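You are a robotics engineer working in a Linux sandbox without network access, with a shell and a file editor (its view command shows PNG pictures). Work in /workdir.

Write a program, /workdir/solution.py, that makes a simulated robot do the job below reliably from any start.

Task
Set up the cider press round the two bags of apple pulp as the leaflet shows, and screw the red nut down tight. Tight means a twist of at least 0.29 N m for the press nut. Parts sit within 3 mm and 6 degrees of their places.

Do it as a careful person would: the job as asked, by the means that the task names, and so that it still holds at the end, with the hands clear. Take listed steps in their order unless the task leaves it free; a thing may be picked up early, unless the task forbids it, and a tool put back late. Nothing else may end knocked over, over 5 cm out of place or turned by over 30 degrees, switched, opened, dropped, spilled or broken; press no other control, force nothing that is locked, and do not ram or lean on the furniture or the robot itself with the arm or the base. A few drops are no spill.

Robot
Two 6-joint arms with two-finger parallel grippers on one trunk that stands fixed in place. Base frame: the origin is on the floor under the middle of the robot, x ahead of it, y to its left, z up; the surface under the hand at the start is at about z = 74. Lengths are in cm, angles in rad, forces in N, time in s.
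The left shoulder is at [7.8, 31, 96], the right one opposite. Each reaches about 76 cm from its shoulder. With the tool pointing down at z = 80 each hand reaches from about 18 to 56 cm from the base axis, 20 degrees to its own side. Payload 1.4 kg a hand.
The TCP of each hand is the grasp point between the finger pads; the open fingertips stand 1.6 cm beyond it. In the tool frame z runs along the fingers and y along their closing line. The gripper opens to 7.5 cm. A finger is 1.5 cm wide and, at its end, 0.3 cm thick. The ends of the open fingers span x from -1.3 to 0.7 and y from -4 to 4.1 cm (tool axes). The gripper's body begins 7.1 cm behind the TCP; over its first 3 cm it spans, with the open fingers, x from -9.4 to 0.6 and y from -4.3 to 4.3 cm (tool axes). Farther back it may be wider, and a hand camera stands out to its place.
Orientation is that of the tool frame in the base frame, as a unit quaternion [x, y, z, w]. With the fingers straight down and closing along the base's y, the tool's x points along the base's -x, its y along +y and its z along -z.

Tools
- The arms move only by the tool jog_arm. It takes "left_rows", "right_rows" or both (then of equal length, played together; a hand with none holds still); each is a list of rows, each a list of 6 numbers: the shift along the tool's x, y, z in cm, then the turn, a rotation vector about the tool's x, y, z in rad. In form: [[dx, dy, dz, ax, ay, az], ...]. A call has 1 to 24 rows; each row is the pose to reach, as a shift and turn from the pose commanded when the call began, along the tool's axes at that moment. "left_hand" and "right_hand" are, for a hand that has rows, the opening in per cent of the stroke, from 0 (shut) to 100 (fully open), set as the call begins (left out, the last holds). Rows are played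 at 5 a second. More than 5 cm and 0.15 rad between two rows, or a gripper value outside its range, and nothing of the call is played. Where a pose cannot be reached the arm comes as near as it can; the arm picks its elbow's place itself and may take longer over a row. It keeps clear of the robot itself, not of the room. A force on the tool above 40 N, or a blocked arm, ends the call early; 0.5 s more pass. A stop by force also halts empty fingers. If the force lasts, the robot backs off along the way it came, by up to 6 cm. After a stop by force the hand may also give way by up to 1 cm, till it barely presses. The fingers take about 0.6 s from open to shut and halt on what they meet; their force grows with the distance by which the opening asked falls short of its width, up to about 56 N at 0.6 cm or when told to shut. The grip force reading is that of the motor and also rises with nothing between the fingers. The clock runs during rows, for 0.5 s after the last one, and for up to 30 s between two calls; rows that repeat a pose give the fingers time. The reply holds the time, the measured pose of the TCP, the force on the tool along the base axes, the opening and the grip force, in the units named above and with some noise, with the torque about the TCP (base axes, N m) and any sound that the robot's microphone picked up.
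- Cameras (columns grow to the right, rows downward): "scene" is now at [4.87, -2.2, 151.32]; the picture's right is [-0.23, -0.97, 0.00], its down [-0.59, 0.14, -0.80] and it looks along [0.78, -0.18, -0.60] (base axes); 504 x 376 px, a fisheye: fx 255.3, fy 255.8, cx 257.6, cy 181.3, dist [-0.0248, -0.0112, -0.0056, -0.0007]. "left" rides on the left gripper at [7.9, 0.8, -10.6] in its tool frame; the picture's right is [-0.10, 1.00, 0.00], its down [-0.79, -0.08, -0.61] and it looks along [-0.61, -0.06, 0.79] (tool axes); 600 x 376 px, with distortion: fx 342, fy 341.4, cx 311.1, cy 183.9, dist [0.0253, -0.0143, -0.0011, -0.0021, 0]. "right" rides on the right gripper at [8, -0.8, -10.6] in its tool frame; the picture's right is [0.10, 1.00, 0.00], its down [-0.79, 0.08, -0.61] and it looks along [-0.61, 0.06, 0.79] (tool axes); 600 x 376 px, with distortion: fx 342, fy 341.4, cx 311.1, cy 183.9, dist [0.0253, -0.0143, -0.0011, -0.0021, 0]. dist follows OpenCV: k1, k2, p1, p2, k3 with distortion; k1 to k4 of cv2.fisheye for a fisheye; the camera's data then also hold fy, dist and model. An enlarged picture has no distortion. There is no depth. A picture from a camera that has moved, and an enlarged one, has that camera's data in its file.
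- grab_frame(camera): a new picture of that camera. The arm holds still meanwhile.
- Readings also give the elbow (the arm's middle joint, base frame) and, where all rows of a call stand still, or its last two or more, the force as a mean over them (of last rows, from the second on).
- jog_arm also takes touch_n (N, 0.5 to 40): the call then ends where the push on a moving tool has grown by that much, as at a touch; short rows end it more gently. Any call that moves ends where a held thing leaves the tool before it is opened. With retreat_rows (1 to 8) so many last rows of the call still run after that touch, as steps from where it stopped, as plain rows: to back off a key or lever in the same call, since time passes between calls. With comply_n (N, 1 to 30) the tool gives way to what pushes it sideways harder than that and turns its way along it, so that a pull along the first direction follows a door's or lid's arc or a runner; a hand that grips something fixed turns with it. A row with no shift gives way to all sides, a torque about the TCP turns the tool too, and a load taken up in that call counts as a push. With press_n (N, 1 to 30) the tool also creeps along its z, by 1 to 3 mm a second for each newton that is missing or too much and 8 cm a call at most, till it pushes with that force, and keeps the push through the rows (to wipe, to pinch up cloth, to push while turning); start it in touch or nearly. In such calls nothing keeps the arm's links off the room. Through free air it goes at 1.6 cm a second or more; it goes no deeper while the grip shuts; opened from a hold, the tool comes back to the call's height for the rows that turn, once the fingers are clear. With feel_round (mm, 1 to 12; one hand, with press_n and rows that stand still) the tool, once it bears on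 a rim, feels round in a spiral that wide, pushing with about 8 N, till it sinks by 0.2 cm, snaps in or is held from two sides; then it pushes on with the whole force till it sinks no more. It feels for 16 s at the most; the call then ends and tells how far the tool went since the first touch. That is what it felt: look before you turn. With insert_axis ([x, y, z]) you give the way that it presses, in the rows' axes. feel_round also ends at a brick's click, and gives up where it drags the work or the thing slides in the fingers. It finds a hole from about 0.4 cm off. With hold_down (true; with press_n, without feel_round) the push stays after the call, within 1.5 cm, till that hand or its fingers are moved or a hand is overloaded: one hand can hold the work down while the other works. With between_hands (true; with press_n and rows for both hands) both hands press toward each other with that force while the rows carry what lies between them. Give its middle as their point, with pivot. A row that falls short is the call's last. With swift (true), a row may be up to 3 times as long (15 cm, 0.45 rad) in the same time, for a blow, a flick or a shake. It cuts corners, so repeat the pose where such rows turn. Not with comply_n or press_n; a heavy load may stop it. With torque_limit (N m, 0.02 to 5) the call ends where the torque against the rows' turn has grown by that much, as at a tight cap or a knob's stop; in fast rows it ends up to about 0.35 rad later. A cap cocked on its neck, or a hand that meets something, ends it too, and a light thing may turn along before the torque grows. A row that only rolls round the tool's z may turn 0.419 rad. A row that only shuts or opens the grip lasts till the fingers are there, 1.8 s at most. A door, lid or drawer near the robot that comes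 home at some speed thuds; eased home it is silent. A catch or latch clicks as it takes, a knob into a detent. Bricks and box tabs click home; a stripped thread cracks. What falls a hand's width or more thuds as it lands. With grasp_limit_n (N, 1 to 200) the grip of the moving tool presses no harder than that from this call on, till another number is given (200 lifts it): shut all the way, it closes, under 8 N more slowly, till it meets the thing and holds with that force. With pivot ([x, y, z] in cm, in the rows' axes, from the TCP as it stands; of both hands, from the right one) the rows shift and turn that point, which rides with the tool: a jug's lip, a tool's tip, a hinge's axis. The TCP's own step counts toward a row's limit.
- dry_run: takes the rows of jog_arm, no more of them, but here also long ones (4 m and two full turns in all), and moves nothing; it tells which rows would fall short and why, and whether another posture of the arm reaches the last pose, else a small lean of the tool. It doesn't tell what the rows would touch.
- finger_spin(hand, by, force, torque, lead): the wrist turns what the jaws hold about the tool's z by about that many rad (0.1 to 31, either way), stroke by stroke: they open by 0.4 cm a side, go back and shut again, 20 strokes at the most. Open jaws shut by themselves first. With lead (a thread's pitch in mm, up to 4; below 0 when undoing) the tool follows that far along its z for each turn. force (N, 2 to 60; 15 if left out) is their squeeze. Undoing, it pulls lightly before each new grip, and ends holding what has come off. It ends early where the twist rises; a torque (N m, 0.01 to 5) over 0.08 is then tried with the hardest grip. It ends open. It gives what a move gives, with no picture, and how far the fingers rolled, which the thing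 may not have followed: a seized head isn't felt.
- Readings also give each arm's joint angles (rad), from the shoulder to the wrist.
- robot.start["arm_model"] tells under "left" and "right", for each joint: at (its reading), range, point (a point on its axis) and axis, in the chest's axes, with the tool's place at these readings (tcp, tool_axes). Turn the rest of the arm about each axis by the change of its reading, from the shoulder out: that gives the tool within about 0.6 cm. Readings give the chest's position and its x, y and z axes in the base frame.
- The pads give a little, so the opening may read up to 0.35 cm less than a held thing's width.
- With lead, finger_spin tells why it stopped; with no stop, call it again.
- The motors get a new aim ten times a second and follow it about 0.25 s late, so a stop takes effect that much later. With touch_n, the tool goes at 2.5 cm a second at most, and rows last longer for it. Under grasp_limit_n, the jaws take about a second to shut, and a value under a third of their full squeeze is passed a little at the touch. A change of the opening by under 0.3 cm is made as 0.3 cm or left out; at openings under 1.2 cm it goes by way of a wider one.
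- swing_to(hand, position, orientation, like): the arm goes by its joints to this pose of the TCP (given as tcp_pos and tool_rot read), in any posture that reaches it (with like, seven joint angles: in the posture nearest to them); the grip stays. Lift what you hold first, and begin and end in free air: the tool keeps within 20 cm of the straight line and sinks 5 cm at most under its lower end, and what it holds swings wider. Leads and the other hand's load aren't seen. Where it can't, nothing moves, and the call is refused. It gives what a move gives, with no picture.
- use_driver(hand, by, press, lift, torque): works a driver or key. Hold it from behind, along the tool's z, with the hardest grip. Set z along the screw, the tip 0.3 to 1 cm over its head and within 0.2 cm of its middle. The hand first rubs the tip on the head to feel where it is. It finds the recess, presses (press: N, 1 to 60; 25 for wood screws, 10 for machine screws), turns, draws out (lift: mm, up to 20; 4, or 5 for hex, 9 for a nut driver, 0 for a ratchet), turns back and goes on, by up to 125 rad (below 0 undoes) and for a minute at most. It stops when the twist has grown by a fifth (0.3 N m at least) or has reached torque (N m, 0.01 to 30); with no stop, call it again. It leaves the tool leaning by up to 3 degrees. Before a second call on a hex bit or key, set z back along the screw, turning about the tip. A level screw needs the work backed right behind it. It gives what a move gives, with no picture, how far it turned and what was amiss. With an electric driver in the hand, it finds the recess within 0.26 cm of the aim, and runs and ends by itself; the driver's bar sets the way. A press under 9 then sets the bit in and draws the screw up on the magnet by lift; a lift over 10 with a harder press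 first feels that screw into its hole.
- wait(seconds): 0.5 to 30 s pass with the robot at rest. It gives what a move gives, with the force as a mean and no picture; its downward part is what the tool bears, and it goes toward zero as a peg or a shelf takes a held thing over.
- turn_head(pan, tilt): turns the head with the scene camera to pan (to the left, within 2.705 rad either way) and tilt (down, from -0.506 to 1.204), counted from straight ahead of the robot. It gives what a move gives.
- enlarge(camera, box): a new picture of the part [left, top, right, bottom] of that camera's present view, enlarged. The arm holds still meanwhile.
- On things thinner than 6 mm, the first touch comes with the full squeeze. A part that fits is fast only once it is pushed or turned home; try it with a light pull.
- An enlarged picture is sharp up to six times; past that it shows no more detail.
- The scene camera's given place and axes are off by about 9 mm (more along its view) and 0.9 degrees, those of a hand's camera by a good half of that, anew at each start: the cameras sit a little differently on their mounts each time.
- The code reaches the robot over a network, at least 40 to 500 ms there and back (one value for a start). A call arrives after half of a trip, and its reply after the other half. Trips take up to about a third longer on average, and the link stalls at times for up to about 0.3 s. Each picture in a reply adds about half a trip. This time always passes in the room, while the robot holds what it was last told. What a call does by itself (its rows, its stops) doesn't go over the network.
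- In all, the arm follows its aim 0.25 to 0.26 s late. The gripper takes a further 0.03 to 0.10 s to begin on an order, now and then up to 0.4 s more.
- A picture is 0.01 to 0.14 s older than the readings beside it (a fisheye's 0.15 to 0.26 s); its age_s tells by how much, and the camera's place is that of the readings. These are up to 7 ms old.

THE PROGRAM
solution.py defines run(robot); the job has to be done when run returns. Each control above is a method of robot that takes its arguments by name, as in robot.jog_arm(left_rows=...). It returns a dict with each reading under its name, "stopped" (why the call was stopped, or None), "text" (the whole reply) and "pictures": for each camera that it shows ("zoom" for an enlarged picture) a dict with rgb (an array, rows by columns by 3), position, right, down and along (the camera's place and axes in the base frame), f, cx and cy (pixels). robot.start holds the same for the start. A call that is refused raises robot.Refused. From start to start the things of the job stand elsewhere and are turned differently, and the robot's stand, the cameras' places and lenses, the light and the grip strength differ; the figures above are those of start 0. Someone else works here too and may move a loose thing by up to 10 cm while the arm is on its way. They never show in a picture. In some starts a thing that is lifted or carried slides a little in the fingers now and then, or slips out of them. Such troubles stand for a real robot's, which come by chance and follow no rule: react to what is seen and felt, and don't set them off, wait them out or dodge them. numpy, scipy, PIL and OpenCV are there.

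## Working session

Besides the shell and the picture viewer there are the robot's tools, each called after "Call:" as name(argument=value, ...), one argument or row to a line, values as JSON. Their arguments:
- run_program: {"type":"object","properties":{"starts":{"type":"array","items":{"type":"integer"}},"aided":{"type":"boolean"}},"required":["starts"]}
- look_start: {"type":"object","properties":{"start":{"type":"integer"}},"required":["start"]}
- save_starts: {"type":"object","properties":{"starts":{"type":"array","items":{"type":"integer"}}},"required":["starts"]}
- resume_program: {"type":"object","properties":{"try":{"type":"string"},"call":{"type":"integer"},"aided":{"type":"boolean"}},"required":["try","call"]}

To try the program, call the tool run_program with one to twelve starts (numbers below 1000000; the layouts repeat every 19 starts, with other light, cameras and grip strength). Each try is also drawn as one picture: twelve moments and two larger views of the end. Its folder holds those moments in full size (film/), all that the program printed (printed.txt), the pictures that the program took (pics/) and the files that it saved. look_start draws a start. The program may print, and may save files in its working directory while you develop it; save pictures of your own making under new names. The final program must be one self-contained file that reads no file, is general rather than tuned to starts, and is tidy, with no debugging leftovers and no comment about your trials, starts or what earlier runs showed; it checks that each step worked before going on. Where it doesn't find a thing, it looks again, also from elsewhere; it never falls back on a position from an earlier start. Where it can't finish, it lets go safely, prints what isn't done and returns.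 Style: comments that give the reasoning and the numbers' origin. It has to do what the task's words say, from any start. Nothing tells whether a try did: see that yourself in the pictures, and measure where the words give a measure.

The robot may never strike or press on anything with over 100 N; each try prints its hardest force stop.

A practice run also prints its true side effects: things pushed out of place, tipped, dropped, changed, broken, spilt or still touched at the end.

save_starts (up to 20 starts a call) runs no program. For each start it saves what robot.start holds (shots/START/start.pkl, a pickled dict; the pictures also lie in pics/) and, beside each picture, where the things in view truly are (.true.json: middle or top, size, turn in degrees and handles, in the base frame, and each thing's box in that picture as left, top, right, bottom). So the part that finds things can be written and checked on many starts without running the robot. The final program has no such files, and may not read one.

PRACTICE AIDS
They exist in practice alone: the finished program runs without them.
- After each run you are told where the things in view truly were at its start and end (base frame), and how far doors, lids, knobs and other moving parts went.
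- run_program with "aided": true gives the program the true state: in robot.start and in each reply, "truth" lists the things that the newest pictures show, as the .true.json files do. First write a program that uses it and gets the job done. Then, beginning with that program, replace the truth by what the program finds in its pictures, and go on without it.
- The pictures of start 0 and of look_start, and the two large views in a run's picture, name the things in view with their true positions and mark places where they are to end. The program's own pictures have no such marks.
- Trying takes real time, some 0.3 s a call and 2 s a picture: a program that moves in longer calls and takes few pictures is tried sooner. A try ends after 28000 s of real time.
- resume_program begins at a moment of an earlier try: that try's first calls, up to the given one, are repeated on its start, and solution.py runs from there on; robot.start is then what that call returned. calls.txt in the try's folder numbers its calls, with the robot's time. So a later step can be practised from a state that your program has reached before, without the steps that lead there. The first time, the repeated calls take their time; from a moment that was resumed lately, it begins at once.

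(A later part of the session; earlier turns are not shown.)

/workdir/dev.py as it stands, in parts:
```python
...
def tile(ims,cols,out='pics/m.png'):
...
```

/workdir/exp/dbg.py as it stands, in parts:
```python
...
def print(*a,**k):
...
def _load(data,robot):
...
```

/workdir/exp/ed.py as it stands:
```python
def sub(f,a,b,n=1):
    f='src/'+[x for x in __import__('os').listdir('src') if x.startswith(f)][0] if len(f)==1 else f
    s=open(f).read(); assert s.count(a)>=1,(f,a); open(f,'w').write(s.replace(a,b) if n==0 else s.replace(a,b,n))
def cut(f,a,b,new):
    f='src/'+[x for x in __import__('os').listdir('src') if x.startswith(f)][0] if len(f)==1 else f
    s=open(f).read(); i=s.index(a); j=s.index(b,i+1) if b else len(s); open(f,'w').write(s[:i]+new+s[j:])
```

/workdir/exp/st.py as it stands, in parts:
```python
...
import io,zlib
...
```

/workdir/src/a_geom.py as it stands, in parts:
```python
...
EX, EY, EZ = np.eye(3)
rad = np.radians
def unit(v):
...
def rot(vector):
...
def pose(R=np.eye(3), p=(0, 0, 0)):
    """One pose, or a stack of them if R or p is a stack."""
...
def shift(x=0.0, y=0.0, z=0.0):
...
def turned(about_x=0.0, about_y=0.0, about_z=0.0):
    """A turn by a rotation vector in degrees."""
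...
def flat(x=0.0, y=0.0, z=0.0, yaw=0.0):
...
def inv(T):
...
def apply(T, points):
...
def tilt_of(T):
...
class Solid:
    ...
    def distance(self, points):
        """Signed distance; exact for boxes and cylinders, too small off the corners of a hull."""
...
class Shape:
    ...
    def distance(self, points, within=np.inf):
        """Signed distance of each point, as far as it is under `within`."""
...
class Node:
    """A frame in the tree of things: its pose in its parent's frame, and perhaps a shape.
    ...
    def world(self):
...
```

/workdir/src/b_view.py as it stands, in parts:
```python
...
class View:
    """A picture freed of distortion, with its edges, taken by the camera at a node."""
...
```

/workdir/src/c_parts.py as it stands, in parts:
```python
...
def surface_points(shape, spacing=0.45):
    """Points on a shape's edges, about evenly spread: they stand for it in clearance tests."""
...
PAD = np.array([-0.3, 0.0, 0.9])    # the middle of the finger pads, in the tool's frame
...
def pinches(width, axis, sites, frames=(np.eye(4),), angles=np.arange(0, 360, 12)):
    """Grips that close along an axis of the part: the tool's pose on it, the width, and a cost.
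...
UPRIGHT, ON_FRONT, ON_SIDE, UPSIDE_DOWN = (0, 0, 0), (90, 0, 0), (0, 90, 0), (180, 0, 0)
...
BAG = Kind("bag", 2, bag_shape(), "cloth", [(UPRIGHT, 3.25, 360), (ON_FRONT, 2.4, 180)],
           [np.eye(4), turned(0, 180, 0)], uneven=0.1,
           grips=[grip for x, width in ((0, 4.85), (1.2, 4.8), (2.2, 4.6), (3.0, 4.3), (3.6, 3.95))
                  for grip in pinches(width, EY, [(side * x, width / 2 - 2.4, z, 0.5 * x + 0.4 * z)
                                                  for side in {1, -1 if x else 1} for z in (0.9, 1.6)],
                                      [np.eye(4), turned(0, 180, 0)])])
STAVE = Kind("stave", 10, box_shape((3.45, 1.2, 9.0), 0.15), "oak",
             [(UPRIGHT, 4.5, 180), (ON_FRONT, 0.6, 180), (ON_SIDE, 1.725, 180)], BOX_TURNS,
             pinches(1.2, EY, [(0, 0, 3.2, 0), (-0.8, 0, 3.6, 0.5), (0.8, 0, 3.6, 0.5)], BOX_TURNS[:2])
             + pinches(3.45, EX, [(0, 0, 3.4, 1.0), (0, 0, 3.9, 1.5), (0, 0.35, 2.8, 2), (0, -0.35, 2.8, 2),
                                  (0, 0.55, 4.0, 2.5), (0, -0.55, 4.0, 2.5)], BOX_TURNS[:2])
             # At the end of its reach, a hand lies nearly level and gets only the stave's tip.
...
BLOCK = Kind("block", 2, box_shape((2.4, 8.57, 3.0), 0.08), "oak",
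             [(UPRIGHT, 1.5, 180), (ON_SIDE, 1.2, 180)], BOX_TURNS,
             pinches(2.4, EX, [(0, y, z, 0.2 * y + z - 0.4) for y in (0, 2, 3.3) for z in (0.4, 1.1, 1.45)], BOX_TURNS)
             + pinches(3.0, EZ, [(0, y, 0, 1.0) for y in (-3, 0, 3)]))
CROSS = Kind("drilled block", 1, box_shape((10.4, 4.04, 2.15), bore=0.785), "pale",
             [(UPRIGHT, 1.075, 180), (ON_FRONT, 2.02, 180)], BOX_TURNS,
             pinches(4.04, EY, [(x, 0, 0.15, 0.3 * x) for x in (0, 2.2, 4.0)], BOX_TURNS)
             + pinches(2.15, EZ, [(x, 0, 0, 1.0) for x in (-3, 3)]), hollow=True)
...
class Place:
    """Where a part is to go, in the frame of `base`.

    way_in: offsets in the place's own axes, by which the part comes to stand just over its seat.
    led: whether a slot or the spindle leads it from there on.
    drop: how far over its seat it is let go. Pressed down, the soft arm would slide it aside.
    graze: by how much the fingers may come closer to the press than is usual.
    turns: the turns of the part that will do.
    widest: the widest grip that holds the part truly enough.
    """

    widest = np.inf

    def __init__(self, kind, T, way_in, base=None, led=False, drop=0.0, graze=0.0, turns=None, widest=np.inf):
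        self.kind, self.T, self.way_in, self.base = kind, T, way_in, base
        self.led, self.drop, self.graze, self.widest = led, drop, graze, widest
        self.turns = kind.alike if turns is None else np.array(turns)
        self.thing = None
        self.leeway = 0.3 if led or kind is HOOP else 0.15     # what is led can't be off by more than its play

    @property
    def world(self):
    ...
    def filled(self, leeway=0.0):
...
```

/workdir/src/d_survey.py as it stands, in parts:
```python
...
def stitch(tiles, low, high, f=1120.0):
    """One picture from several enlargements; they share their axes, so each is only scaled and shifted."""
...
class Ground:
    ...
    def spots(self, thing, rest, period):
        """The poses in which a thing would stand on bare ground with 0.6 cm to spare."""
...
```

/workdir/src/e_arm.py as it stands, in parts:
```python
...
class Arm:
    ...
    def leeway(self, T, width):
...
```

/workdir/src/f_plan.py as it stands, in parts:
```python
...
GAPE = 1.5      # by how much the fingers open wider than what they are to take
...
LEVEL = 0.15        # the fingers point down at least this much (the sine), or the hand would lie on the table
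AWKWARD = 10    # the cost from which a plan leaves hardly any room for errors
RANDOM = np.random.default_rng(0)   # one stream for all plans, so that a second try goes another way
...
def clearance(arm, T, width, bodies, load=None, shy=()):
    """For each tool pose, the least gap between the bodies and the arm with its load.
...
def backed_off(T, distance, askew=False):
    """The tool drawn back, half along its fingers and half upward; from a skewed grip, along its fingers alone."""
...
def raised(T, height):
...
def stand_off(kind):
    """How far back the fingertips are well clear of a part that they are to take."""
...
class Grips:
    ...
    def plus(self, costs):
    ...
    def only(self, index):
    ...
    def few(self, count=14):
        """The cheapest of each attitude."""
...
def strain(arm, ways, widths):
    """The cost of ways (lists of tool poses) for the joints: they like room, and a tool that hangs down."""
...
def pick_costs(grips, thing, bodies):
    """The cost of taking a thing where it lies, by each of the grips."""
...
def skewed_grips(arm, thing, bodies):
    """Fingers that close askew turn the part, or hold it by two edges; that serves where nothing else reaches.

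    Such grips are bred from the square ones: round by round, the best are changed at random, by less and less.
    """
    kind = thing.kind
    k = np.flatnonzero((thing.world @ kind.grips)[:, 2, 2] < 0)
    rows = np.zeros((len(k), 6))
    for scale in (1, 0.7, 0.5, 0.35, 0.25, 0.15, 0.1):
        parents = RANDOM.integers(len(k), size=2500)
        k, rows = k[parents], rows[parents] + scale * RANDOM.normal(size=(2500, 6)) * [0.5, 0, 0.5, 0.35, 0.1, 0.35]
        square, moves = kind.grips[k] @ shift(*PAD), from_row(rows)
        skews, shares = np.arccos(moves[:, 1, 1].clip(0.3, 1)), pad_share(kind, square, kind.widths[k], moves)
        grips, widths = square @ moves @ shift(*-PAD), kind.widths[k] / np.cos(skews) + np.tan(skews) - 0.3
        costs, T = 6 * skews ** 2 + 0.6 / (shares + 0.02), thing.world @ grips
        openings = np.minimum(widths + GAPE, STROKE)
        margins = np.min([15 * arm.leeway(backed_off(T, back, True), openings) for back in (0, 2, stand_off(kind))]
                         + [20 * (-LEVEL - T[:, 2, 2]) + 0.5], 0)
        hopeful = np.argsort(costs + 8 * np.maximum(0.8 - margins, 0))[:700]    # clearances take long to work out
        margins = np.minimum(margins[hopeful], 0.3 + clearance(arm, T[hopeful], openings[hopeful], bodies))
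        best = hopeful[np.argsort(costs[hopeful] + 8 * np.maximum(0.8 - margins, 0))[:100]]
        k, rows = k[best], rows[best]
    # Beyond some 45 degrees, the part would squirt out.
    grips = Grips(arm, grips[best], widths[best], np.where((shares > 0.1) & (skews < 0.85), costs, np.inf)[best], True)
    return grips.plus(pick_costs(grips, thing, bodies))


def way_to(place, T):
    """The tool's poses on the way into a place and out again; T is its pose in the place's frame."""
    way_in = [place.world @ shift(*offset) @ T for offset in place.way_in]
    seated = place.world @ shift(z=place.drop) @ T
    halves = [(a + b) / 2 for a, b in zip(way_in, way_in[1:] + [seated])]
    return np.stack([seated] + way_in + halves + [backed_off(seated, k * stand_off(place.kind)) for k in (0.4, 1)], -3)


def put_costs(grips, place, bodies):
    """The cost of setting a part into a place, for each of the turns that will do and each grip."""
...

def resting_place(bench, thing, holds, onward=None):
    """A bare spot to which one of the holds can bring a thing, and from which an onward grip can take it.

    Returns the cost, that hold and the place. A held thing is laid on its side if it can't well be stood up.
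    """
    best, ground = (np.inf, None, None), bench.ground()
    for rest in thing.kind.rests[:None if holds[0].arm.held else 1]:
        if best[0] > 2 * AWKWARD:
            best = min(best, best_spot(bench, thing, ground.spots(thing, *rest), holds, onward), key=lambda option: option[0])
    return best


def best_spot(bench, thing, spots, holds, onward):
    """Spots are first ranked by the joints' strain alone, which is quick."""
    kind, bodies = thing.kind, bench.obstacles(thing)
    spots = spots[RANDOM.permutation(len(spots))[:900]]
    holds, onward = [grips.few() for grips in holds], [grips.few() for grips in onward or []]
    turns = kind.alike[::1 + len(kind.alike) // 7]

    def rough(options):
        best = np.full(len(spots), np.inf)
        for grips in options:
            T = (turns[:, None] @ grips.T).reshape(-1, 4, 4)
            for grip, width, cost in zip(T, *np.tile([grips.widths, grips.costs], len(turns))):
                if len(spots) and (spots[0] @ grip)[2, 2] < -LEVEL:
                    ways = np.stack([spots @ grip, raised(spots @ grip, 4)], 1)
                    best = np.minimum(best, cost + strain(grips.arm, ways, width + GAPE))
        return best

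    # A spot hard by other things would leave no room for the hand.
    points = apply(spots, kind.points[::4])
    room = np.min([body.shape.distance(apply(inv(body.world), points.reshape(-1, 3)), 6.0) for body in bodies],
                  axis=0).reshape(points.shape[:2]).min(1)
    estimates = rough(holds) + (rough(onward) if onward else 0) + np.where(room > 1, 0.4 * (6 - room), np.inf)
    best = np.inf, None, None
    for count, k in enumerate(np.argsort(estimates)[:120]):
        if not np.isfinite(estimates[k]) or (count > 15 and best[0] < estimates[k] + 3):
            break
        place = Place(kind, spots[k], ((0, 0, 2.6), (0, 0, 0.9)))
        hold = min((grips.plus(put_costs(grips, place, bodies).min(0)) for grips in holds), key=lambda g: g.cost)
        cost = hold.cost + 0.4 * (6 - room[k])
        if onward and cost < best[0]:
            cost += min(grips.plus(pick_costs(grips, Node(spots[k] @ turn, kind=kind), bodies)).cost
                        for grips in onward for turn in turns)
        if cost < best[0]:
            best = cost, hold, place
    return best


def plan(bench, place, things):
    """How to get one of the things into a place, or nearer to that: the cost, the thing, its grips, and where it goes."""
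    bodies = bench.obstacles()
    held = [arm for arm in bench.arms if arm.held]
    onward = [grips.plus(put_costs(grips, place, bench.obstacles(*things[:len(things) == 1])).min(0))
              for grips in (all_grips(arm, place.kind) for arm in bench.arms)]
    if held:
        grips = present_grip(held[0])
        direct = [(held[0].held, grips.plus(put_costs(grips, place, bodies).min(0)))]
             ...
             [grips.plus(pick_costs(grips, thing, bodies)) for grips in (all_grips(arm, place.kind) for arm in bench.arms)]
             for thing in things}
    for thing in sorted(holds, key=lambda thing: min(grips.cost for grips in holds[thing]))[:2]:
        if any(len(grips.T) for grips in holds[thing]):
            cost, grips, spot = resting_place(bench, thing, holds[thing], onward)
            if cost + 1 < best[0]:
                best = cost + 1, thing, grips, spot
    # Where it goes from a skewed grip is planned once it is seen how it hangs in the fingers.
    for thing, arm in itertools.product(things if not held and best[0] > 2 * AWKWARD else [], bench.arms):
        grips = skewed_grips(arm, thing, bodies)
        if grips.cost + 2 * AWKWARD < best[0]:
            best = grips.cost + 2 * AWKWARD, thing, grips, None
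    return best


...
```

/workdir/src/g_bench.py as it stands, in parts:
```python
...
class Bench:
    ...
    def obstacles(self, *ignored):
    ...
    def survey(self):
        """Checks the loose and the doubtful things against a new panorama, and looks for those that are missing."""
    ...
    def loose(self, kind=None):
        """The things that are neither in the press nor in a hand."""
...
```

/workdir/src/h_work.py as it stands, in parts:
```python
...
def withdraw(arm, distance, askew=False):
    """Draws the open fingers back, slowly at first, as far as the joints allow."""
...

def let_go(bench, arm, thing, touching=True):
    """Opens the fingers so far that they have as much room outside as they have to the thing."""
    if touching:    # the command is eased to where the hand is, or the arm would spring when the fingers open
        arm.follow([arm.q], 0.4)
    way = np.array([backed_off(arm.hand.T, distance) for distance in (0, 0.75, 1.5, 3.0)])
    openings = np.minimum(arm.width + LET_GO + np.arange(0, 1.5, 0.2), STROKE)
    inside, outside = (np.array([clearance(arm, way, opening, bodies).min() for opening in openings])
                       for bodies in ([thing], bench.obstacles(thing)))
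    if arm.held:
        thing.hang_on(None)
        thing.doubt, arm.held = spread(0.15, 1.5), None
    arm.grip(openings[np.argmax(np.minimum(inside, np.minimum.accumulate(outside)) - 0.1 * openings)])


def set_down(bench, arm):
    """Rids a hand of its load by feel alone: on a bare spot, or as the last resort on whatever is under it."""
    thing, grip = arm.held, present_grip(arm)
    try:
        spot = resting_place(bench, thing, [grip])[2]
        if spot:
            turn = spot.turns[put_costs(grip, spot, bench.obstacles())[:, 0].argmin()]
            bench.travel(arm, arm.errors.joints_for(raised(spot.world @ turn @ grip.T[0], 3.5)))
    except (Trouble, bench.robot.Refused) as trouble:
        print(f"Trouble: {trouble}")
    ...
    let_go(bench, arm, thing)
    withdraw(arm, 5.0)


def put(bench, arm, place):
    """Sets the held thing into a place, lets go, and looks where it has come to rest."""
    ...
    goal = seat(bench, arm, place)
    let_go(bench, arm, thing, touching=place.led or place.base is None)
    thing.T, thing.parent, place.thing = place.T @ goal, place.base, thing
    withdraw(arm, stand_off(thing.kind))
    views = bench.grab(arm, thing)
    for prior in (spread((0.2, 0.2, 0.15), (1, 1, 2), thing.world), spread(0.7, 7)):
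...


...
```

```bash
cd /workdir && for f in runs/*/log.txt runs/*/printed.txt; do if grep -q "held thing left" $f 2>/dev/null; then echo "== $f"; grep -n "held thing left\|^plan\|== state" $f | grep -B1 "held thing left" | cut -c1-150 | head -8; fi; done; ls runs | wc -l; ls runs/*/log.txt | wc -l; grep -n "def pinches" -B3 -A22 src/c_parts.py; grep -n "class Kind" -A42 src/c_parts.py
```

```text
== runs/024_start6/log.txt
26:plan bag left 3.6 [28.17 16.47 77.36] -> [46.09  4.07 80.55] True
30:  !! call 79 jog_arm stopped in row 11 (left hand): the held thing left the tool; the commanded pose is now the measured one | ['stopped in row 11 
31:Trouble: the left arm was stopped: stopped in row 11 (left hand): the held thing left the tool; the commanded pose is now the measured one
== runs/028_start6/log.txt
13:plan bag left 6.4 1.4 0 [30.12 44.53 77.65] -> [28.3  16.42 77.25] False
17:  !! call 48 jog_arm ['stopped in row 6 (left hand): the held thing left the tool; the commanded pose is now the measured one']
18:Trouble: the left arm was stopped: stopped in row 6 (left hand): the held thing left the tool; the commanded pose is now the measured one
--
427:plan block right 4.4 4.4 0 [ 29.13 -16.14  75.9 ] -> [42.81  7.   86.87] True
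431:  !! call 1033 jog_arm ['stopped in row 7 (right hand): the held thing left the tool; the commanded pose is now the measured one']
432:Trouble: the right arm was stopped: stopped in row 7 (right hand): the held thing left the tool; the commanded pose is now the measured one
--
== runs/029_start91/log.txt
363:plan hoop right 0.7 0.7 0 [ 43.55 -42.44  75.3 ] -> [41.13 -7.63 85.75] True
367:  !! call 865 jog_arm ['stops so far: 2', 'stopped in row 9 (right hand): the held thing left the tool; the commanded pose is now the measured one
368:Trouble: the right arm was stopped: stopped in row 9 (right hand): the held thing left the tool; the commanded pose is now the measured one
== runs/034_start108/log.txt
14:plan bag left 6.4 2.3 False [59.46 25.21 77.65] -> [ 36.05 -21.28  77.25] False
18:  !! call 56 jog_arm ['stopped in row 16 (left hand): the held thing left the tool; the commanded pose is now the measured one']
19:Trouble: the left arm was stopped: stopped in row 16 (left hand): the held thing left the tool; the commanded pose is now the measured one
== runs/024_start6/printed.txt
1:Trouble: the left arm was stopped: stopped in row 11 (left hand): the held thing left the tool; the commanded pose is now the measured one
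== runs/028_start6/printed.txt
1:Trouble: the left arm was stopped: stopped in row 6 (left hand): the held thing left the tool; the commanded pose is now the measured one
2:Trouble: the right arm was stopped: stopped in row 7 (right hand): the held thing left the tool; the commanded pose is now the measured one
6:Trouble: the right arm was stopped: stopped in row 6 (right hand): the held thing left the tool; the commanded pose is now the measured one
== runs/029_start91/printed.txt
5:Trouble: the right arm was stopped: stopped in row 9 (right hand): the held thing left the tool; the commanded pose is now the measured one
== runs/034_start108/printed.txt
1:Trouble: the left arm was stopped: stopped in row 16 (left hand): the held thing left the tool; the commanded pose is now the measured one
102
43
81-PAD_SPOTS = np.array([(x, 0, z) for x in np.arange(0.3, -1.4, -0.4) for z in np.arange(1.3, -0.4, -0.4) if x > z - 1.9])
82-
83-
84:def pinches(width, axis, sites, frames=(np.eye(4),), angles=np.arange(0, 360, 12)):
85-    """Grips that close along an axis of the part: the tool's pose on it, the width, and a cost.
86-
87-    sites: where the pads' middle may lie, each with its cost. angles: from where round that axis the fingers may come.
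88-    """
89-    grips = []
90-    for frame, (*site, cost), y, angle in itertools.product(frames, sites, (axis, -axis), rad(angles)):
91-        z = rot(angle * axis) @ -(EZ if abs(axis[2]) < 0.5 else EX)
92-        grips.append((frame @ pose(np.c_[np.cross(y, z), y, z], site) @ shift(*-PAD), width, cost))
93-    return grips
94-
95-
96-def ring(step):
97-    return [turned(about_z=angle) for angle in np.arange(0, 360, step)]
98-
99-
100-class Kind:
101-    """What is known of one sort of part.
102-
103-    colour: which of a view's colour masks its pixels pass.
104-    rests: the ways it can lie, the usual one first, each with the angle after which it looks the same again.
105-    alike: the turns that leave it as it is.
106-    uneven: by how much (cm) its true outline may stray from the shape's.
100:class Kind:
101-    """What is known of one sort of part.
102-
103-    colour: which of a view's colour masks its pixels pass.
104-    rests: the ways it can lie, the usual one first, each with the angle after which it looks the same again.
105-    alike: the turns that leave it as it is.
106-    uneven: by how much (cm) its true outline may stray from the shape's.
107-    hollow: whether one looks through it at its middle.
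108-    sunk: the level up to which a holder may hide it while it stands.
109-    """
110-
111-    def __init__(self, name, count, shape, colour, rests, alike=(np.eye(4),), grips=(),
112-                 uneven=0.0, hollow=False, sunk=None):
113-        self.name, self.count, self.shape, self.colour = name, count, shape, colour
114-        self.rests = [(shift(z=height) @ turned(*turn), period) for turn, height, period in rests]
115-        self.alike, self.uneven, self.hollow, self.sunk = np.array(alike), uneven, hollow, sunk
116-        self.points = surface_points(shape)
117-        if grips:
118-            self.grips, self.widths, self.costs = map(np.array, zip(*grips))
119-
120-    def all_round(self, rests, least_step=7.2):
121-        """The rests in all turns about the upright, so close that no point is more than about 0.3 cm off."""
122-        poses = []
123-        for rest, period in rests:
124-            width = np.linalg.norm(apply(rest, self.points)[:, :2], axis=1).max()
125-            poses += [flat(yaw=yaw) @ rest for yaw in np.arange(0, rad(period), max(0.6 / width, rad(least_step)))]
126-        return poses
127-
128-    @functools.cached_property
129-    def leanings(self):
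130-        """The ways it can lean on something, some 14 degrees apart; the golden angle spreads them evenly."""
131-        heights, turns = np.linspace(0.98, -0.1, 300), 2.39996 * np.arange(300)
132-        ups, rests = [rest[2, :3] for rest, _ in self.rests], []
133-        for up in np.c_[np.sqrt(1 - heights[:, None] ** 2) * np.c_[np.cos(turns), np.sin(turns)], heights]:
134-            if (self.alike[:, :3, :3] @ up @ np.transpose(ups)).max() < np.cos(rad(12)):
135-                ups.append(up)
136-                R = rot(unit(np.cross(up, EZ)) * np.arccos(up[2]))
137-                rests.append((pose(R, -(self.points @ up).min() * EZ), 360))
138-        return rests
139-
140-
141-UPRIGHT, ON_FRONT, ON_SIDE, UPSIDE_DOWN = (0, 0, 0), (90, 0, 0), (0, 90, 0), (180, 0, 0)
142-BOX_TURNS = [np.eye(4), turned(180, 0, 0), turned(0, 180, 0), turned(0, 0, 180)]
```

```bash
cd /workdir && cat > exp/ed51.py <<'EOF'
import sys; sys.path.insert(0,'exp')
from ed import *
sub('c','''    alike: the turns that leave it as it is.
''','''    perches: tilts from which it topples into the usual rest.
    alike: the turns that leave it as it is.
''')
sub('c','uneven=0.0, hollow=False, sunk=None):','perches=(), uneven=0.0, hollow=False, sunk=None):')
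sub('c','''        self.points = surface_points(shape)
''','''        self.points = surface_points(shape)
        self.perches = [(shift(z=-apply(T, self.points)[:, 2].min()) @ T, 360) for T in perches]
''')
sub('c','UPRIGHT, ON_FRONT, ON_SIDE, UPSIDE_DOWN = (0, 0, 0), (90, 0, 0), (0, 90, 0), (180, 0, 0)','UPRIGHT, ON_FRONT, ON_SIDE = (0, 0, 0), (90, 0, 0), (0, 90, 0)')
sub('c','''           [np.eye(4), turned(0, 180, 0)], uneven=0.1,
''','''           [np.eye(4), turned(0, 180, 0)], uneven=0.1, perches=[turned(24, 0, 0), turned(-30, 0, 0)],
''')
sub('c','''                                      [np.eye(4), turned(0, 180, 0)])])
''','''                                      [np.eye(4), turned(0, 180, 0)])]
           # On its flat or its round side, it can only be taken by its top and bottom.
           + pinches(6.4, EZ, [(0, y, 0, 1.0) for y in (-1.5, 1.2, 1.7)]))
''')
sub('c','[(UPRIGHT, 1.5, 180), (ON_SIDE, 1.2, 180)]','[(UPRIGHT, 1.5, 180), (ON_SIDE, 1.2, 180), (ON_FRONT, 4.285, 180)]')
sub('c','[(UPRIGHT, 1.075, 180), (ON_FRONT, 2.02, 180)]','[(UPRIGHT, 1.075, 180), (ON_FRONT, 2.02, 180), (ON_SIDE, 5.2, 180)]')
sub('c','''    widest: the widest grip that holds the part truly enough.
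    """

    widest = np.inf
''','''    widest: the widest grip that holds the part truly enough.
    topples: whether the part is let go tilted; then the fingers leave along themselves, as one is under it.
    """

    widest, topples = np.inf, False
''')
sub('f','''    return np.stack([seated] + way_in + halves + [backed_off(seated, k * stand_off(place.kind)) for k in (0.4, 1)], -3)''',
'''    way_out = [backed_off(seated, k * stand_off(place.kind), place.topples) for k in (0.4, 1)]
    return np.stack([seated] + way_in + halves + way_out, -3)''')
sub('f','(thing.world @ kind.grips)[:, 2, 2] < 0)','(thing.world @ kind.grips)[:, 2, 2] < -0.02)')
cut('f','def resting_place(','    kind, bodies = thing.kind','''def resting_place(bench, thing, holds, onward=None):
    """A bare spot to which one of the holds can bring a thing, and from which an onward grip can take it.

    Returns the cost, that hold and the place.
    """
    kind, ground = thing.kind, bench.ground()
    best = best_spot(bench, thing, ground.spots(thing, *kind.rests[0]), holds, onward)
    if best[0] < 2 * AWKWARD or not (holds[0].arm.held or 0.5 < tilt_of(thing.world) < np.pi - 0.5):
        return best
    # What can't be stood up is set down in another way, from which it can be; or so tilted that it topples upright.
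    righting = onward and [grips.plus(np.where(grips.T[:, 2, 2] < -0.5, 0, np.inf))
                           for grips in (all_grips(arm, kind) for arm in bench.arms)]
    for rest, topples in [(rest, False) for rest in kind.rests[1:]] + [(rest, True) for rest in kind.perches]:
        cost, hold, place = best_spot(bench, thing, ground.spots(thing, *rest), holds, None if topples else righting, topples)
        if cost + AWKWARD < best[0]:
            best = cost + AWKWARD, hold, place
    return best


def best_spot(bench, thing, spots, holds, onward, topples=False):
    """Spots are first ranked by the joints' strain alone, which is quick."""
''')
sub('f','''    holds, onward = [grips.few() for grips in holds], [grips.few() for grips in onward or []]
    turns = kind.alike[::1 + len(kind.alike) // 7]
''','''    turns = kind.alike[::1 + len(kind.alike) // 7]

    def from_above(grips):
        down = (spots[:1, None, None] @ turns[:, None] @ grips.T)[..., 2, 2] < -LEVEL
        return grips.only(np.flatnonzero(down.any((0, 1)))).few()

    holds, onward = [from_above(grips) for grips in holds], [from_above(grips) for grips in onward or []]
''')
sub('f','if len(spots) and (spots[0] @ grip)','if (spots[0] @ grip)')
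sub('f','''        place = Place(kind, spots[k], ((0, 0, 2.6), (0, 0, 0.9)))
''','''        place = Place(kind, spots[k], np.outer((2.6, 0.9), spots[k][2, :3]))
        place.topples = topples
''')
sub('h','''def let_go(bench, arm, thing, touching=True):''','''def let_go(bench, arm, thing, touching=True, askew=False):''')
sub('h','backed_off(arm.hand.T, distance) for distance in (0, 0.75','backed_off(arm.hand.T, distance, askew) for distance in (0, 0.75')
sub('h','''    let_go(bench, arm, thing, touching=place.led or place.base is None)
    thing.T, thing.parent, place.thing = place.T @ goal, place.base, thing
    withdraw(arm, stand_off(thing.kind))
''','''    let_go(bench, arm, thing, place.led or place.base is None, place.topples)
    thing.T, thing.parent, place.thing = place.T @ goal, place.base, thing
    withdraw(arm, stand_off(thing.kind), place.topples)
    if place.topples:
        thing.quality = 0.0     # it is sought anew
        return bench.survey()
''')
sub('h','''    withdraw(arm, 5.0)


def put''','''    withdraw(arm, 5.0, askew=True)


def put''') if 0 else None
EOF
python3 exp/ed51.py && cat > exp/t52.py <<'EOF'
exec(open('exp/fall.py').read().split("if __name__")[0])
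path='runs/038_start108/state0225.bin'
job=_load(open(path,'rb').read(),None); b=job.bench; folder=os.path.dirname(path)
import glob
print(len(glob.glob(folder+'/pics/*')), sorted(glob.glob(folder+'/pics/*png'))[-12:])
EOF
export OMP_NUM_THREADS=1 OPENBLAS_NUM_THREADS=1; python3 exp/t52.py; sed -n 1,25p exp/fall.py
```

```text
164 ['runs/038_start108/pics/267_zoom.png', 'runs/038_start108/pics/268_zoom.png', 'runs/038_start108/pics/269_zoom.png', 'runs/038_start108/pics/270_scene.png', 'runs/038_start108/pics/271_zoom.png', 'runs/038_start108/pics/272_zoom.png', 'runs/038_start108/pics/273_zoom.png', 'runs/038_start108/pics/274_zoom.png', 'runs/038_start108/pics/275_zoom.png', 'runs/038_start108/pics/276_zoom.png', 'runs/038_start108/pics/277_zoom.png', 'runs/038_start108/pics/278_zoom.png']
exec(open('exp/st.py').read())
import re
np.set_printoptions(precision=2,suppress=True,linewidth=190)
def pano_at(folder,call):
    calls=[(int(l.split()[0]),l.split()[3]) for l in open(folder+'/calls.txt') if l[0].isdigit() and l.split()[3] in ('grab_frame','enlarge')]
    fs=sorted((f for f in glob.glob(folder+'/pics/*.png') if '/000_' not in f),key=lambda f:int(os.path.basename(f).split('_')[0]))
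    for k in range(len(calls)-7):
        if calls[k][0]>=call and all(c[1]=='enlarge' for c in calls[k:k+8]) and calls[k+7][0]==calls[k][0]+7:
            return stitch([pic(f) for f in fs[k:k+8]],(-0.81,-0.41),(0.81,0.43))
if __name__=='__main__':
  for path in sys.argv[1:]:
    job=_load(open(path,'rb').read(),None); b=job.bench; folder=os.path.dirname(path); call=int(path[-8:-4])
    P=pano_at(folder,call); b.eye=b.eye or Node(camera_pose(P)); b.view=View(P,b.eye); b.panorama=lambda:b.view
    for a in b.arms:
        if a.held and a.width<a.held.kind.widths.min()-0.6: b.phantoms.append(a.held.world); b.forget(a.held); a.held=None
    old=list(b.things); t=time.process_time()
    _F=Finder
    class Finder(_F):
        def accept(s,least,pl=lambda n:True):
            T=sorted(filter(pl,s.trials),key=lambda n:-n.quality)[:3]
            if len(old): print('  trials',s.fallen,[(n.kind.name,*n.T[:3,3].round(1).tolist(),round(np.degrees(tilt_of(n.T))),round(float(n.quality),2)) for n in T])
            return _F.accept(s,least,pl)
    b.survey(); Finder=_F
    print(path,len(b.things),'%.0fs'%(time.process_time()-t),[(n.kind.name,n.T[:3,3],round(np.degrees(tilt_of(n.T))),round(n.quality,2)) for n in b.things if n not in old and (old or n.quality<.6 or n.T[2,2]<.99)],flush=True)
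    B=[b.pan]+b.things; cv2.imwrite('/tmp/f%s_%d.jpg'%(folder.split('start')[1],call),draw(b.view,[Outline(b.view,x,B) for x in B],1)[...,::-1])
```

```bash
cd /workdir && cat > exp/t52.py <<'EOF'
exec(open('exp/fall.py').read().split("if __name__")[0])
path='runs/038_start108/state0225.bin'
job=_load(open(path,'rb').read(),None); b=job.bench; folder=os.path.dirname(path)
P=stitch([pic(folder+'/pics/%03d_zoom.png'%k) for k in range(271,279)],(-0.81,-0.41),(0.81,0.43)); b.view=View(P,b.eye); b.panorama=lambda:b.view
def show(place,things):
    t=time.process_time(); cost,thing,grips,goal=plan(b,place,things)
    print('cost %.1f'%cost,grips.arm.name,grips.askew,len(grips.T) and (grips.widths[0],(thing.world@grips.T[0])[:3,2]),goal and (goal.world[:3,3],goal.world[2,:3],goal.topples,goal is place),'%.0fs'%(time.process_time()-t),flush=True)
    return cost,thing,grips,goal
place=[p for p in job.steps[0] if not p.filled()][0]; bag=b.loose(BAG)[0]
print([all_grips(a,BAG).plus(pick_costs(all_grips(a,BAG),bag,b.obstacles())).cost for a in b.arms])
show(place,[bag])
for xy,yaw,tilt in [((58,-1),0,90),((58,-1),70,90),((40,0),20,-90),((58,-1),120,-90),((50,24),30,90),((62,-15),0,90)]:
    bag.T=flat(*xy,74+2.4,rad(yaw))@turned(tilt,0,0); print(xy,yaw,tilt,end=' '); show(place,[bag])
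b.things.remove(bag)
for kind,step,rests in ((BLOCK,5,BLOCK.rests[1:]),(CROSS,6,CROSS.rests[1:]),(STAVE,1,STAVE.rests[1:])):
  for rest,_ in rests:
    for xy,yaw in [((58,-1),0),((40,0),70),((62,-15),130)]:
        n=Node(flat(*xy,74,rad(yaw))@rest,kind=kind); b.things.append(n); print(kind.name,rest[2],xy,yaw,end=' '); show(job.steps[step][0],[n]); b.things.remove(n)
EOF
export OMP_NUM_THREADS=1 OPENBLAS_NUM_THREADS=1; python3 exp/t52.py
```

```text
[np.float64(inf), np.float64(5.474887156687658)]
cost 24.9 right True (np.float64(6.286005834481192), array([ 0.09,  0.36, -0.93])) None 41s
(58, -1) 0 90 cost 22.0 right True (np.float64(6.103144582930678), array([ 0.45,  0.  , -0.89])) None 45s
(58, -1) 70 90 cost 22.3 right True (np.float64(6.117640582008877), array([ 0.17,  0.51, -0.84])) None 42s
(40, 0) 20 -90 cost 23.5 left True (np.float64(6.254727887745002), array([ 0.2 , -0.05, -0.98])) None 40s
(58, -1) 120 -90 cost 23.8 right True (np.float64(6.585294413283445), array([ 0.27,  0.03, -0.96])) None 24s
(50, 24) 30 90 cost 21.6 left True (np.float64(6.101410470243394), array([ 0.,  0., -1.])) None 26s
(62, -15) 0 90 cost 23.9 right True (np.float64(6.239844084648146), array([ 0.29,  0.08, -0.95])) None 23s
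block [-1.   0.   0.   1.2] (58, -1) 0 cost 22.7 right True (np.float64(2.7834751937017543), array([ 0.07,  0.5 , -0.86])) None 17s
block [-1.   0.   0.   1.2] (40, 0) 70 cost 19.9 right False (np.float64(3.0), array([ 0.38, -0.14, -0.91])) (array([38.05,  0.72, 78.69]), array([0., 1., 0.]), False, False) 5s
block [-1.   0.   0.   1.2] (62, -15) 130 cost 22.0 right True (np.float64(2.714854634851057), array([ 0.37,  0.3 , -0.88])) None 17s
block [0.   1.   0.   4.29] (58, -1) 0 cost 3.9 right False (np.float64(2.4), array([ 0.  ,  0.5 , -0.87])) (array([ 45.41, -17.72,  86.87]), array([0., 0., 1.]), False, True) 1s
block [0.   1.   0.   4.29] (40, 0) 70 cost 3.0 right False (np.float64(2.4), array([ 0.63, -0.23, -0.74])) (array([ 45.41, -17.72,  86.87]), array([0., 0., 1.]), False, True) 1s
block [0.   1.   0.   4.29] (62, -15) 130 cost 12.7 right False (np.float64(2.4), array([ 0.38,  0.32, -0.87])) (array([ 65.05, -22.28,  78.28]), array([0., 1., 0.]), False, False) 7s
drilled block [0.   1.   0.   2.02] (58, -1) 0 cost 16.7 left False (np.float64(2.15), array([ 0.5 , -0.  , -0.87])) (array([36.05, -2.28, 79.2 ]), array([-1.,  0.,  0.]), False, False) 4s
drilled block [0.   1.   0.   2.02] (40, 0) 70 cost 21.3 left True (np.float64(1.8541584380457443), array([-0.,  0., -1.])) None 13s
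drilled block [0.   1.   0.   2.02] (62, -15) 130 cost 22.5 right True (np.float64(1.9321521524181426), array([ 0.42, -0.4 , -0.81])) None 18s
drilled block [-1.   0.   0.   5.2] (58, -1) 0 cost 2.3 right False (np.float64(4.04), array([ 0.67, -0.  , -0.74])) (array([ 45.61, -14.93,  89.5 ]), array([0., 0., 1.]), False, True) 0s
drilled block [-1.   0.   0.   5.2] (40, 0) 70 cost 2.3 right False (np.float64(4.04), array([ 0.23,  0.63, -0.74])) (array([ 45.61, -14.93,  89.5 ]), array([0., 0., 1.]), False, True) 1s
drilled block [-1.   0.   0.   5.2] (62, -15) 130 cost 3.2 right False (np.float64(4.04), array([ 0.52, -0.62, -0.59])) (array([ 45.61, -14.93,  89.5 ]), array([0., 0., 1.]), False, True) 1s
stave [0.  1.  0.  0.6] (58, -1) 0 cost 30.2 right True (np.float64(3.4099005766388983), array([ 0.09,  0.47, -0.88])) None 20s
stave [0.  1.  0.  0.6] (40, 0) 70 cost 9.4 right False (np.float64(3.45), array([ 0.35, -0.13, -0.93])) (array([ 34.05, -55.28,  78.5 ]), array([0., 0., 1.]), False, False) 5s
stave [0.  1.  0.  0.6] (62, -15) 130 cost inf left False 0 (array([ 52.71, -15.42,  81.8 ]), array([0., 0., 1.]), False, True) 35s
stave [-1.    0.    0.    1.73] (58, -1) 0 cost 3.2 right False (np.float64(1.2), array([ 0.5 ,  0.  , -0.87])) (array([ 52.71, -15.42,  81.8 ]), array([0., 0., 1.]), False, True) 2s
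stave [-1.    0.    0.    1.73] (40, 0) 70 cost 14.2 left False (np.float64(1.2), array([ 0.04,  0.1 , -0.99])) (array([34.05,  3.72, 75.72]), array([-1.,  0.,  0.]), False, False) 10s
stave [-1.    0.    0.    1.73] (62, -15) 130 cost 22.6 right True (np.float64(0.9859692052717715), array([ 0.39, -0.36, -0.84])) None 27s
```

```bash
cd /workdir && cat > exp/t53.py <<'EOF'
exec(open('exp/t52.py').read().split("def show")[0])
bag=b.loose(BAG)[0]; ground=b.ground(); B=b.obstacles(bag)
for tilt in (20,24,28,32,-25,-30,-35,-40):
    T=turned(tilt,0,0); rest=shift(z=-apply(T,BAG.points)[:,2].min())@T
    spots=ground.spots(bag,rest,360); spots=spots[RANDOM.permutation(len(spots))[:150]]
    out=[]
    for a in b.arms:
        g=all_grips(a,BAG); g=g.only(np.flatnonzero((g.widths>6)&((rest@g.T)[:,2,2]<-0.15)))
        best=[]
        for s in spots:
            p=Place(BAG,s,np.outer((2.6,0.9),s[2,:3]),turns=[np.eye(4)]); p.topples=True
            c=put_costs(g,p,B)[0]; best.append((c.min(),c.argmin()))
        k=min(range(len(best)),key=lambda k:best[k][0]); c=np.array([x[0] for x in best]); G=g.T[best[k][1]]
        S=spots[k]@G
        out.append((a.name,int(np.isfinite(c).sum()),np.sort(c)[:3],spots[k][:2,3],(G@np.r_[PAD,1])[:3],G[:3,2],clearance(a,S[None],7.1,B),a.leeway(S,7.1)))
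    print(tilt,len(spots),*out,sep='\n   ',flush=True)
print(PAD)
EOF
export OMP_NUM_THREADS=1 OPENBLAS_NUM_THREADS=1; python3 exp/t53.py
```

```text
20
   150
   ('left', 0, array([inf, inf, inf]), array([ 67.05, -16.28]), array([ 0. , -1.5,  0. ]), array([-0.81, -0.59,  0.  ]), array([-3.35]), np.float64(-1.0361160625751706))
   ('right', 0, array([inf, inf, inf]), array([ 67.05, -16.28]), array([ 0. , -1.5,  0. ]), array([-0.81, -0.59,  0.  ]), array([-3.35]), np.float64(-0.6455517132080302))
24
   150
   ('left', 0, array([inf, inf, inf]), array([ 69.05, -18.28]), array([ 0. , -1.5,  0. ]), array([-0.91, -0.41,  0.  ]), array([-4.77]), np.float64(-1.105000958251395))
   ('right', 0, array([inf, inf, inf]), array([ 69.05, -18.28]), array([ 0. , -1.5,  0. ]), array([-0.91, -0.41,  0.  ]), array([-4.77]), np.float64(-0.9680695203452112))
28
   150
   ('left', 0, array([inf, inf, inf]), array([76.05,  8.72]), array([ 0. , -1.5,  0. ]), array([-0.91, -0.41,  0.  ]), array([-4.54]), np.float64(-0.9177116452493861))
   ('right', 0, array([inf, inf, inf]), array([76.05,  8.72]), array([ 0. , -1.5,  0. ]), array([-0.91, -0.41,  0.  ]), array([-3.29]), np.float64(-0.2116071349362884))
32
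   150
   ('left', 4, array([3.76, 7.81, 8.39]), array([66.05, -2.28]), array([0. , 1.7, 0. ]), array([-0.1 , -0.99,  0.  ]), array([0.11]), np.float64(0.47405709919780326))
   ('right', 28, array([3.76, 3.76, 3.76]), array([69.05, -6.28]), array([0. , 1.7, 0. ]), array([ 0.1 , -0.99,  0.  ]), array([0.11]), np.float64(0.536653867874479))
-25
   150
   ('left', 0, array([inf, inf, inf]), array([ 69.05, -13.28]), array([0. , 1.7, 0. ]), array([0.1 , 0.99, 0.  ]), array([-2.4]), np.float64(-0.23559111830796872))
   ('right', 0, array([inf, inf, inf]), array([ 69.05, -13.28]), array([0. , 1.7, 0. ]), array([0.1 , 0.99, 0.  ]), array([-4.79]), np.float64(0.5216265395029611))
-30
   150
   ('left', 0, array([inf, inf, inf]), array([69.05, -9.28]), array([0. , 1.7, 0. ]), array([0.1 , 0.99, 0.  ]), array([-1.97]), np.float64(-0.23562988661752463))
   ('right', 0, array([inf, inf, inf]), array([69.05, -9.28]), array([0. , 1.7, 0. ]), array([0.1 , 0.99, 0.  ]), array([-1.97]), np.float64(-0.2123012671776838))
-35
   150
   ('left', 8, array([3.26, 3.28, 3.65]), array([76.05, 11.72]), array([ 0. , -1.5,  0. ]), array([-0.1 ,  0.99,  0.  ]), array([0.22]), np.float64(0.4209471861016137))
   ('right', 32, array([3.26, 3.26, 3.26]), array([ 70.05, -19.28]), array([ 0. , -1.5,  0. ]), array([0.1 , 0.99, 0.  ]), array([0.22]), np.float64(0.7393727169411677))
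-40
   150
   ('left', 9, array([2.09, 2.6 , 3.21]), array([67.05, -8.28]), array([ 0. , -1.5,  0. ]), array([-0.1 ,  0.99,  0.  ]), array([0.62]), np.float64(0.2583547981724456))
   ('right', 56, array([1.61, 1.61, 1.61]), array([ 71.05, -22.28]), array([ 0. , -1.5,  0. ]), array([0.1 , 0.99, 0.  ]), array([0.68]), np.float64(0.6513973204673535))
[-0.3  0.   0.9]
```

```bash
cd /workdir && python3 - <<'EOF'
import sys; sys.path.insert(0,'exp')
from ed import *
sub('c','perches=[turned(24, 0, 0), turned(-30, 0, 0)],','''
           # Tilted on to a corner or on to its round side, it has its weight well on the side of its bottom.
           perches=[pose(rot(rad(33) * unit([1, 1, 0]))), turned(-36, 0, 0)],''')
sub('c','uneven=0.1, \n','uneven=0.1,\n')
sub('c','pinches(6.4, EZ, [(0, y, 0, 1.0) for y in (-1.5, 1.2, 1.7)]))','pinches(6.4, EZ, [(0, -1.4, 0, 1.0), (2.4, 0.4, 0, 1.0), (-2.4, 0.4, 0, 1.0)]))')
sub('f','''    for thing, arm in itertools.product(things if not held and best[0] > 2 * AWKWARD else [], bench.arms):
''','''    cramped = [thing for thing in things if not held and min(grips.cost for grips in holds[thing]) > 0.5 * AWKWARD]
    for thing, arm in itertools.product(cramped if best[0] > 2 * AWKWARD else [], bench.arms):
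''') if 0 else None
s=open('exp/t53.py').read().replace("for tilt in (20,24,28,32,-25,-30,-35,-40):\n    T=turned(tilt,0,0);","for tilt in (28,31,34,37):\n    T=pose(rot(rad(tilt) * unit([1, 1, 0])));")
open('exp/t53.py','w').write(s)
EOF
export OMP_NUM_THREADS=1 OPENBLAS_NUM_THREADS=1; python3 exp/t53.py
```

```text
28
   150
   ('left', 18, array([1.9 , 2.04, 2.48]), array([71.05, -8.28]), array([-2.4,  0.4,  0. ]), array([ 0.67, -0.74,  0.  ]), array([0.89]), np.float64(0.35105090038899744))
   ('right', 51, array([1.9, 1.9, 1.9]), array([ 68.05, -18.28]), array([-2.4,  0.4,  0. ]), array([ 0.67, -0.74,  0.  ]), array([1.28]), np.float64(0.3496608664612714))
31
   150
   ('left', 16, array([1.74, 2.55, 2.75]), array([71.05, -5.28]), array([-2.4,  0.4,  0. ]), array([ 0.81, -0.59,  0.  ]), array([1.5]), np.float64(0.3550877372744521))
   ('right', 56, array([1.72, 1.72, 1.72]), array([ 71.05, -12.28]), array([-2.4,  0.4,  0. ]), array([ 0.67, -0.74,  0.  ]), array([1.74]), np.float64(0.5936735579954875))
34
   150
   ('left', 19, array([1.57, 1.85, 2.2 ]), array([69.05, -1.28]), array([-2.4,  0.4,  0. ]), array([ 0.81, -0.59,  0.  ]), array([0.89]), np.float64(0.5118721479092292))
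   ('right', 61, array([1.55, 1.55, 1.55]), array([ 67.05, -18.28]), array([-2.4,  0.4,  0. ]), array([ 0.67, -0.74,  0.  ]), array([1.61]), np.float64(0.8649090296502782))
37
   150
   ('left', 24, array([1.46, 1.46, 1.46]), array([67.05, -3.28]), array([-2.4,  0.4,  0. ]), array([ 0.5 , -0.87,  0.  ]), array([1.18]), np.float64(0.6561726051124821))
   ('right', 68, array([1.39, 1.39, 1.39]), array([64.05, -8.28]), array([-2.4,  0.4,  0. ]), array([ 0.67, -0.74,  0.  ]), array([0.85]), np.float64(0.6787402450787756))
[-0.3  0.   0.9]
```

```bash
cd /workdir && python3 - <<'EOF'
import sys; sys.path.insert(0,'exp')
from ed import *
sub('c','rad(33) * unit([1, 1, 0])','rad(30) * unit([1, 1, 0])')
sub('f','''    for rest, topples in [(rest, False) for rest in kind.rests[1:]] + [(rest, True) for rest in kind.perches]:
        cost, hold, place = best_spot(bench, thing, ground.spots(thing, *rest), holds, None if topples else righting, topples)
        if cost + AWKWARD < best[0]:
            best = cost + AWKWARD, hold, place
''','''    for k, (rest, period) in enumerate(kind.rests[1:] + kind.perches, 1):
        topple = inv(rest) @ kind.rests[0][0] if k >= len(kind.rests) else None
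        cost, hold, place = best_spot(bench, thing, ground.spots(thing, rest, period), holds, righting, topple)
        if cost + AWKWARD / 2 < best[0]:
            best = cost + AWKWARD / 2, hold, place
''')
cut('f','def best_spot(','def plan(','''def best_spot(bench, thing, spots, holds, onward, topple=None):
    """Spots are first ranked by the joints' strain alone, which is quick. topple: how the thing moves when let go."""
    kind, bodies = thing.kind, bench.obstacles(thing)
    spots = spots[RANDOM.permutation(len(spots))[:900]]
    after = spots if topple is None else spots @ topple
    turns = kind.alike[::1 + len(kind.alike) // 7]

    def from_above(options, poses):
        downs = [(poses[:1, None, None] @ turns[:, None] @ grips.T)[..., 2, 2] < -LEVEL for grips in options]
        return [grips.only(np.flatnonzero(down.any((0, 1)))).few() for grips, down in zip(options, downs)]

    def rough(options, poses):
        best = np.full(len(poses), np.inf)
        for grips in options:
            T = (turns[:, None] @ grips.T).reshape(-1, 4, 4)
            for grip, width, cost in zip(T, *np.tile([grips.widths, grips.costs], len(turns))):
                if (poses[0] @ grip)[2, 2] < -LEVEL:
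                    ways = np.stack([poses @ grip, raised(poses @ grip, 4)], 1)
                    best = np.minimum(best, cost + strain(grips.arm, ways, width + GAPE))
        return best

    holds, onward = from_above(holds, spots), from_above(onward or [], after)
    # A spot hard by other things would leave no room for the hand.
    points = apply(spots, kind.points[::4])
    room = np.min([body.shape.distance(apply(inv(body.world), points.reshape(-1, 3)), 6.0) for body in bodies],
                  axis=0).reshape(points.shape[:2]).min(1)
    estimates = rough(holds, spots) + (rough(onward, after) if onward else 0) + np.where(room > 1, 0.4 * (6 - room), np.inf)
    best = np.inf, None, None
    for count, k in enumerate(np.argsort(estimates)[:120]):
        if not np.isfinite(estimates[k]) or (count > 15 and best[0] < estimates[k] + 3):
            break
        place = Place(kind, spots[k], np.outer((2.6, 0.9), spots[k][2, :3]))
        place.topples = topple is not None
        hold = min((grips.plus(put_costs(grips, place, bodies).min(0)) for grips in holds), key=lambda g: g.cost)
        cost = hold.cost + 0.4 * (6 - room[k])
        if onward and cost < best[0]:
            cost += min(grips.plus(pick_costs(grips, Node(after[k] @ turn, kind=kind), bodies)).cost
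                        for grips in onward for turn in turns)
        if cost < best[0]:
            best = cost, hold, place
    return best


''')
EOF
export OMP_NUM_THREADS=1 OPENBLAS_NUM_THREADS=1; python3 exp/t52.py | sed 's/np.float64//g;s/array//g'
```

```text
[(inf), (5.854264545077544)]
cost 23.1 right True ((6.229626006932905), ([ 0.17,  0.37, -0.91])) None 33s
(58, -1) 0 90 cost 14.9 right False ((6.4), ([ 0.5 , -0.  , -0.87])) (([39.05, -0.28, 79.09]), ([-0.35,  0.35,  0.87]), True, False) 16s
(58, -1) 70 90 cost 22.4 right True ((6.126581816799604), ([ 0.18,  0.51, -0.84])) None 39s
(40, 0) 20 -90 cost 22.4 left True ((6.175470495308338), ([ 0.4 ,  0.12, -0.91])) None 28s
(58, -1) 120 -90 cost 23.8 right True ((6.5664176203631115), ([ 0.24,  0.08, -0.97])) None 20s
(50, 24) 30 90 cost 18.8 left False ((6.4), ([ 0.27,  0.15, -0.95])) (([ 68.05, -11.28,  79.09]), ([-0.35,  0.35,  0.87]), True, False) 16s
(62, -15) 0 90 cost 26.7 right True ((6.206915141840216), ([ 0.27,  0.06, -0.96])) None 25s
block [-1.   0.   0.   1.2] (58, -1) 0 cost 22.9 right True ((2.7618426188382648), ([ 0.06,  0.53, -0.85])) None 16s
block [-1.   0.   0.   1.2] (40, 0) 70 cost 15.6 right False ((3.0), ([ 0.38, -0.14, -0.91])) (([61.05, -5.28, 78.28]), ([0., 1., 0.]), False, False) 7s
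block [-1.   0.   0.   1.2] (62, -15) 130 cost 22.0 right True ((2.7029323076056353), ([ 0.36,  0.3 , -0.88])) None 17s
block [0.   1.   0.   4.29] (58, -1) 0 cost 3.9 right False ((2.4), ([ 0.  ,  0.5 , -0.87])) (([ 45.41, -17.72,  86.87]), ([0., 0., 1.]), False, True) 1s
block [0.   1.   0.   4.29] (40, 0) 70 cost 3.0 right False ((2.4), ([ 0.63, -0.23, -0.74])) (([ 45.41, -17.72,  86.87]), ([0., 0., 1.]), False, True) 1s
block [0.   1.   0.   4.29] (62, -15) 130 cost 7.7 right False ((2.4), ([ 0.38,  0.32, -0.87])) (([ 63.05, -23.28,  78.28]), ([0., 1., 0.]), False, False) 7s
drilled block [0.   1.   0.   2.02] (58, -1) 0 cost 12.1 left False ((2.15), ([ 0.5 , -0.  , -0.87])) (([36.05, -2.28, 79.2 ]), ([-1.,  0.,  0.]), False, False) 4s
drilled block [0.   1.   0.   2.02] (40, 0) 70 cost 21.3 left True ((1.855618581212472), ([-0.01, -0.  , -1.  ])) None 12s
drilled block [0.   1.   0.   2.02] (62, -15) 130 cost 22.5 right True ((1.9307054491537887), ([ 0.42, -0.4 , -0.81])) None 17s
drilled block [-1.   0.   0.   5.2] (58, -1) 0 cost 2.3 right False ((4.04), ([ 0.67, -0.  , -0.74])) (([ 45.61, -14.93,  89.5 ]), ([0., 0., 1.]), False, True) 0s
drilled block [-1.   0.   0.   5.2] (40, 0) 70 cost 2.3 right False ((4.04), ([ 0.23,  0.63, -0.74])) (([ 45.61, -14.93,  89.5 ]), ([0., 0., 1.]), False, True) 0s
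drilled block [-1.   0.   0.   5.2] (62, -15) 130 cost 3.2 right False ((4.04), ([ 0.52, -0.62, -0.59])) (([ 45.61, -14.93,  89.5 ]), ([0., 0., 1.]), False, True) 1s
stave [0.  1.  0.  0.6] (58, -1) 0 cost 29.5 right True ((3.4139101322083123), ([ 0.09,  0.43, -0.9 ])) None 16s
stave [0.  1.  0.  0.6] (40, 0) 70 cost 9.4 right False ((3.45), ([ 0.35, -0.13, -0.93])) (([ 34.05, -53.28,  78.5 ]), ([0., 0., 1.]), False, False) 5s
stave [0.  1.  0.  0.6] (62, -15) 130 cost inf left False 0 (([ 52.71, -15.42,  81.8 ]), ([0., 0., 1.]), False, True) 22s
stave [-1.    0.    0.    1.73] (58, -1) 0 cost 3.2 right False ((1.2), ([ 0.5 ,  0.  , -0.87])) (([ 52.71, -15.42,  81.8 ]), ([0., 0., 1.]), False, True) 1s
stave [-1.    0.    0.    1.73] (40, 0) 70 cost 9.2 left False ((1.2), ([ 0.04,  0.1 , -0.99])) (([34.05,  3.72, 75.72]), ([-1.,  0.,  0.]), False, False) 6s
stave [-1.    0.    0.    1.73] (62, -15) 130 cost 22.6 right True ((0.9786207664571887), ([ 0.41, -0.39, -0.83])) None 18s
```

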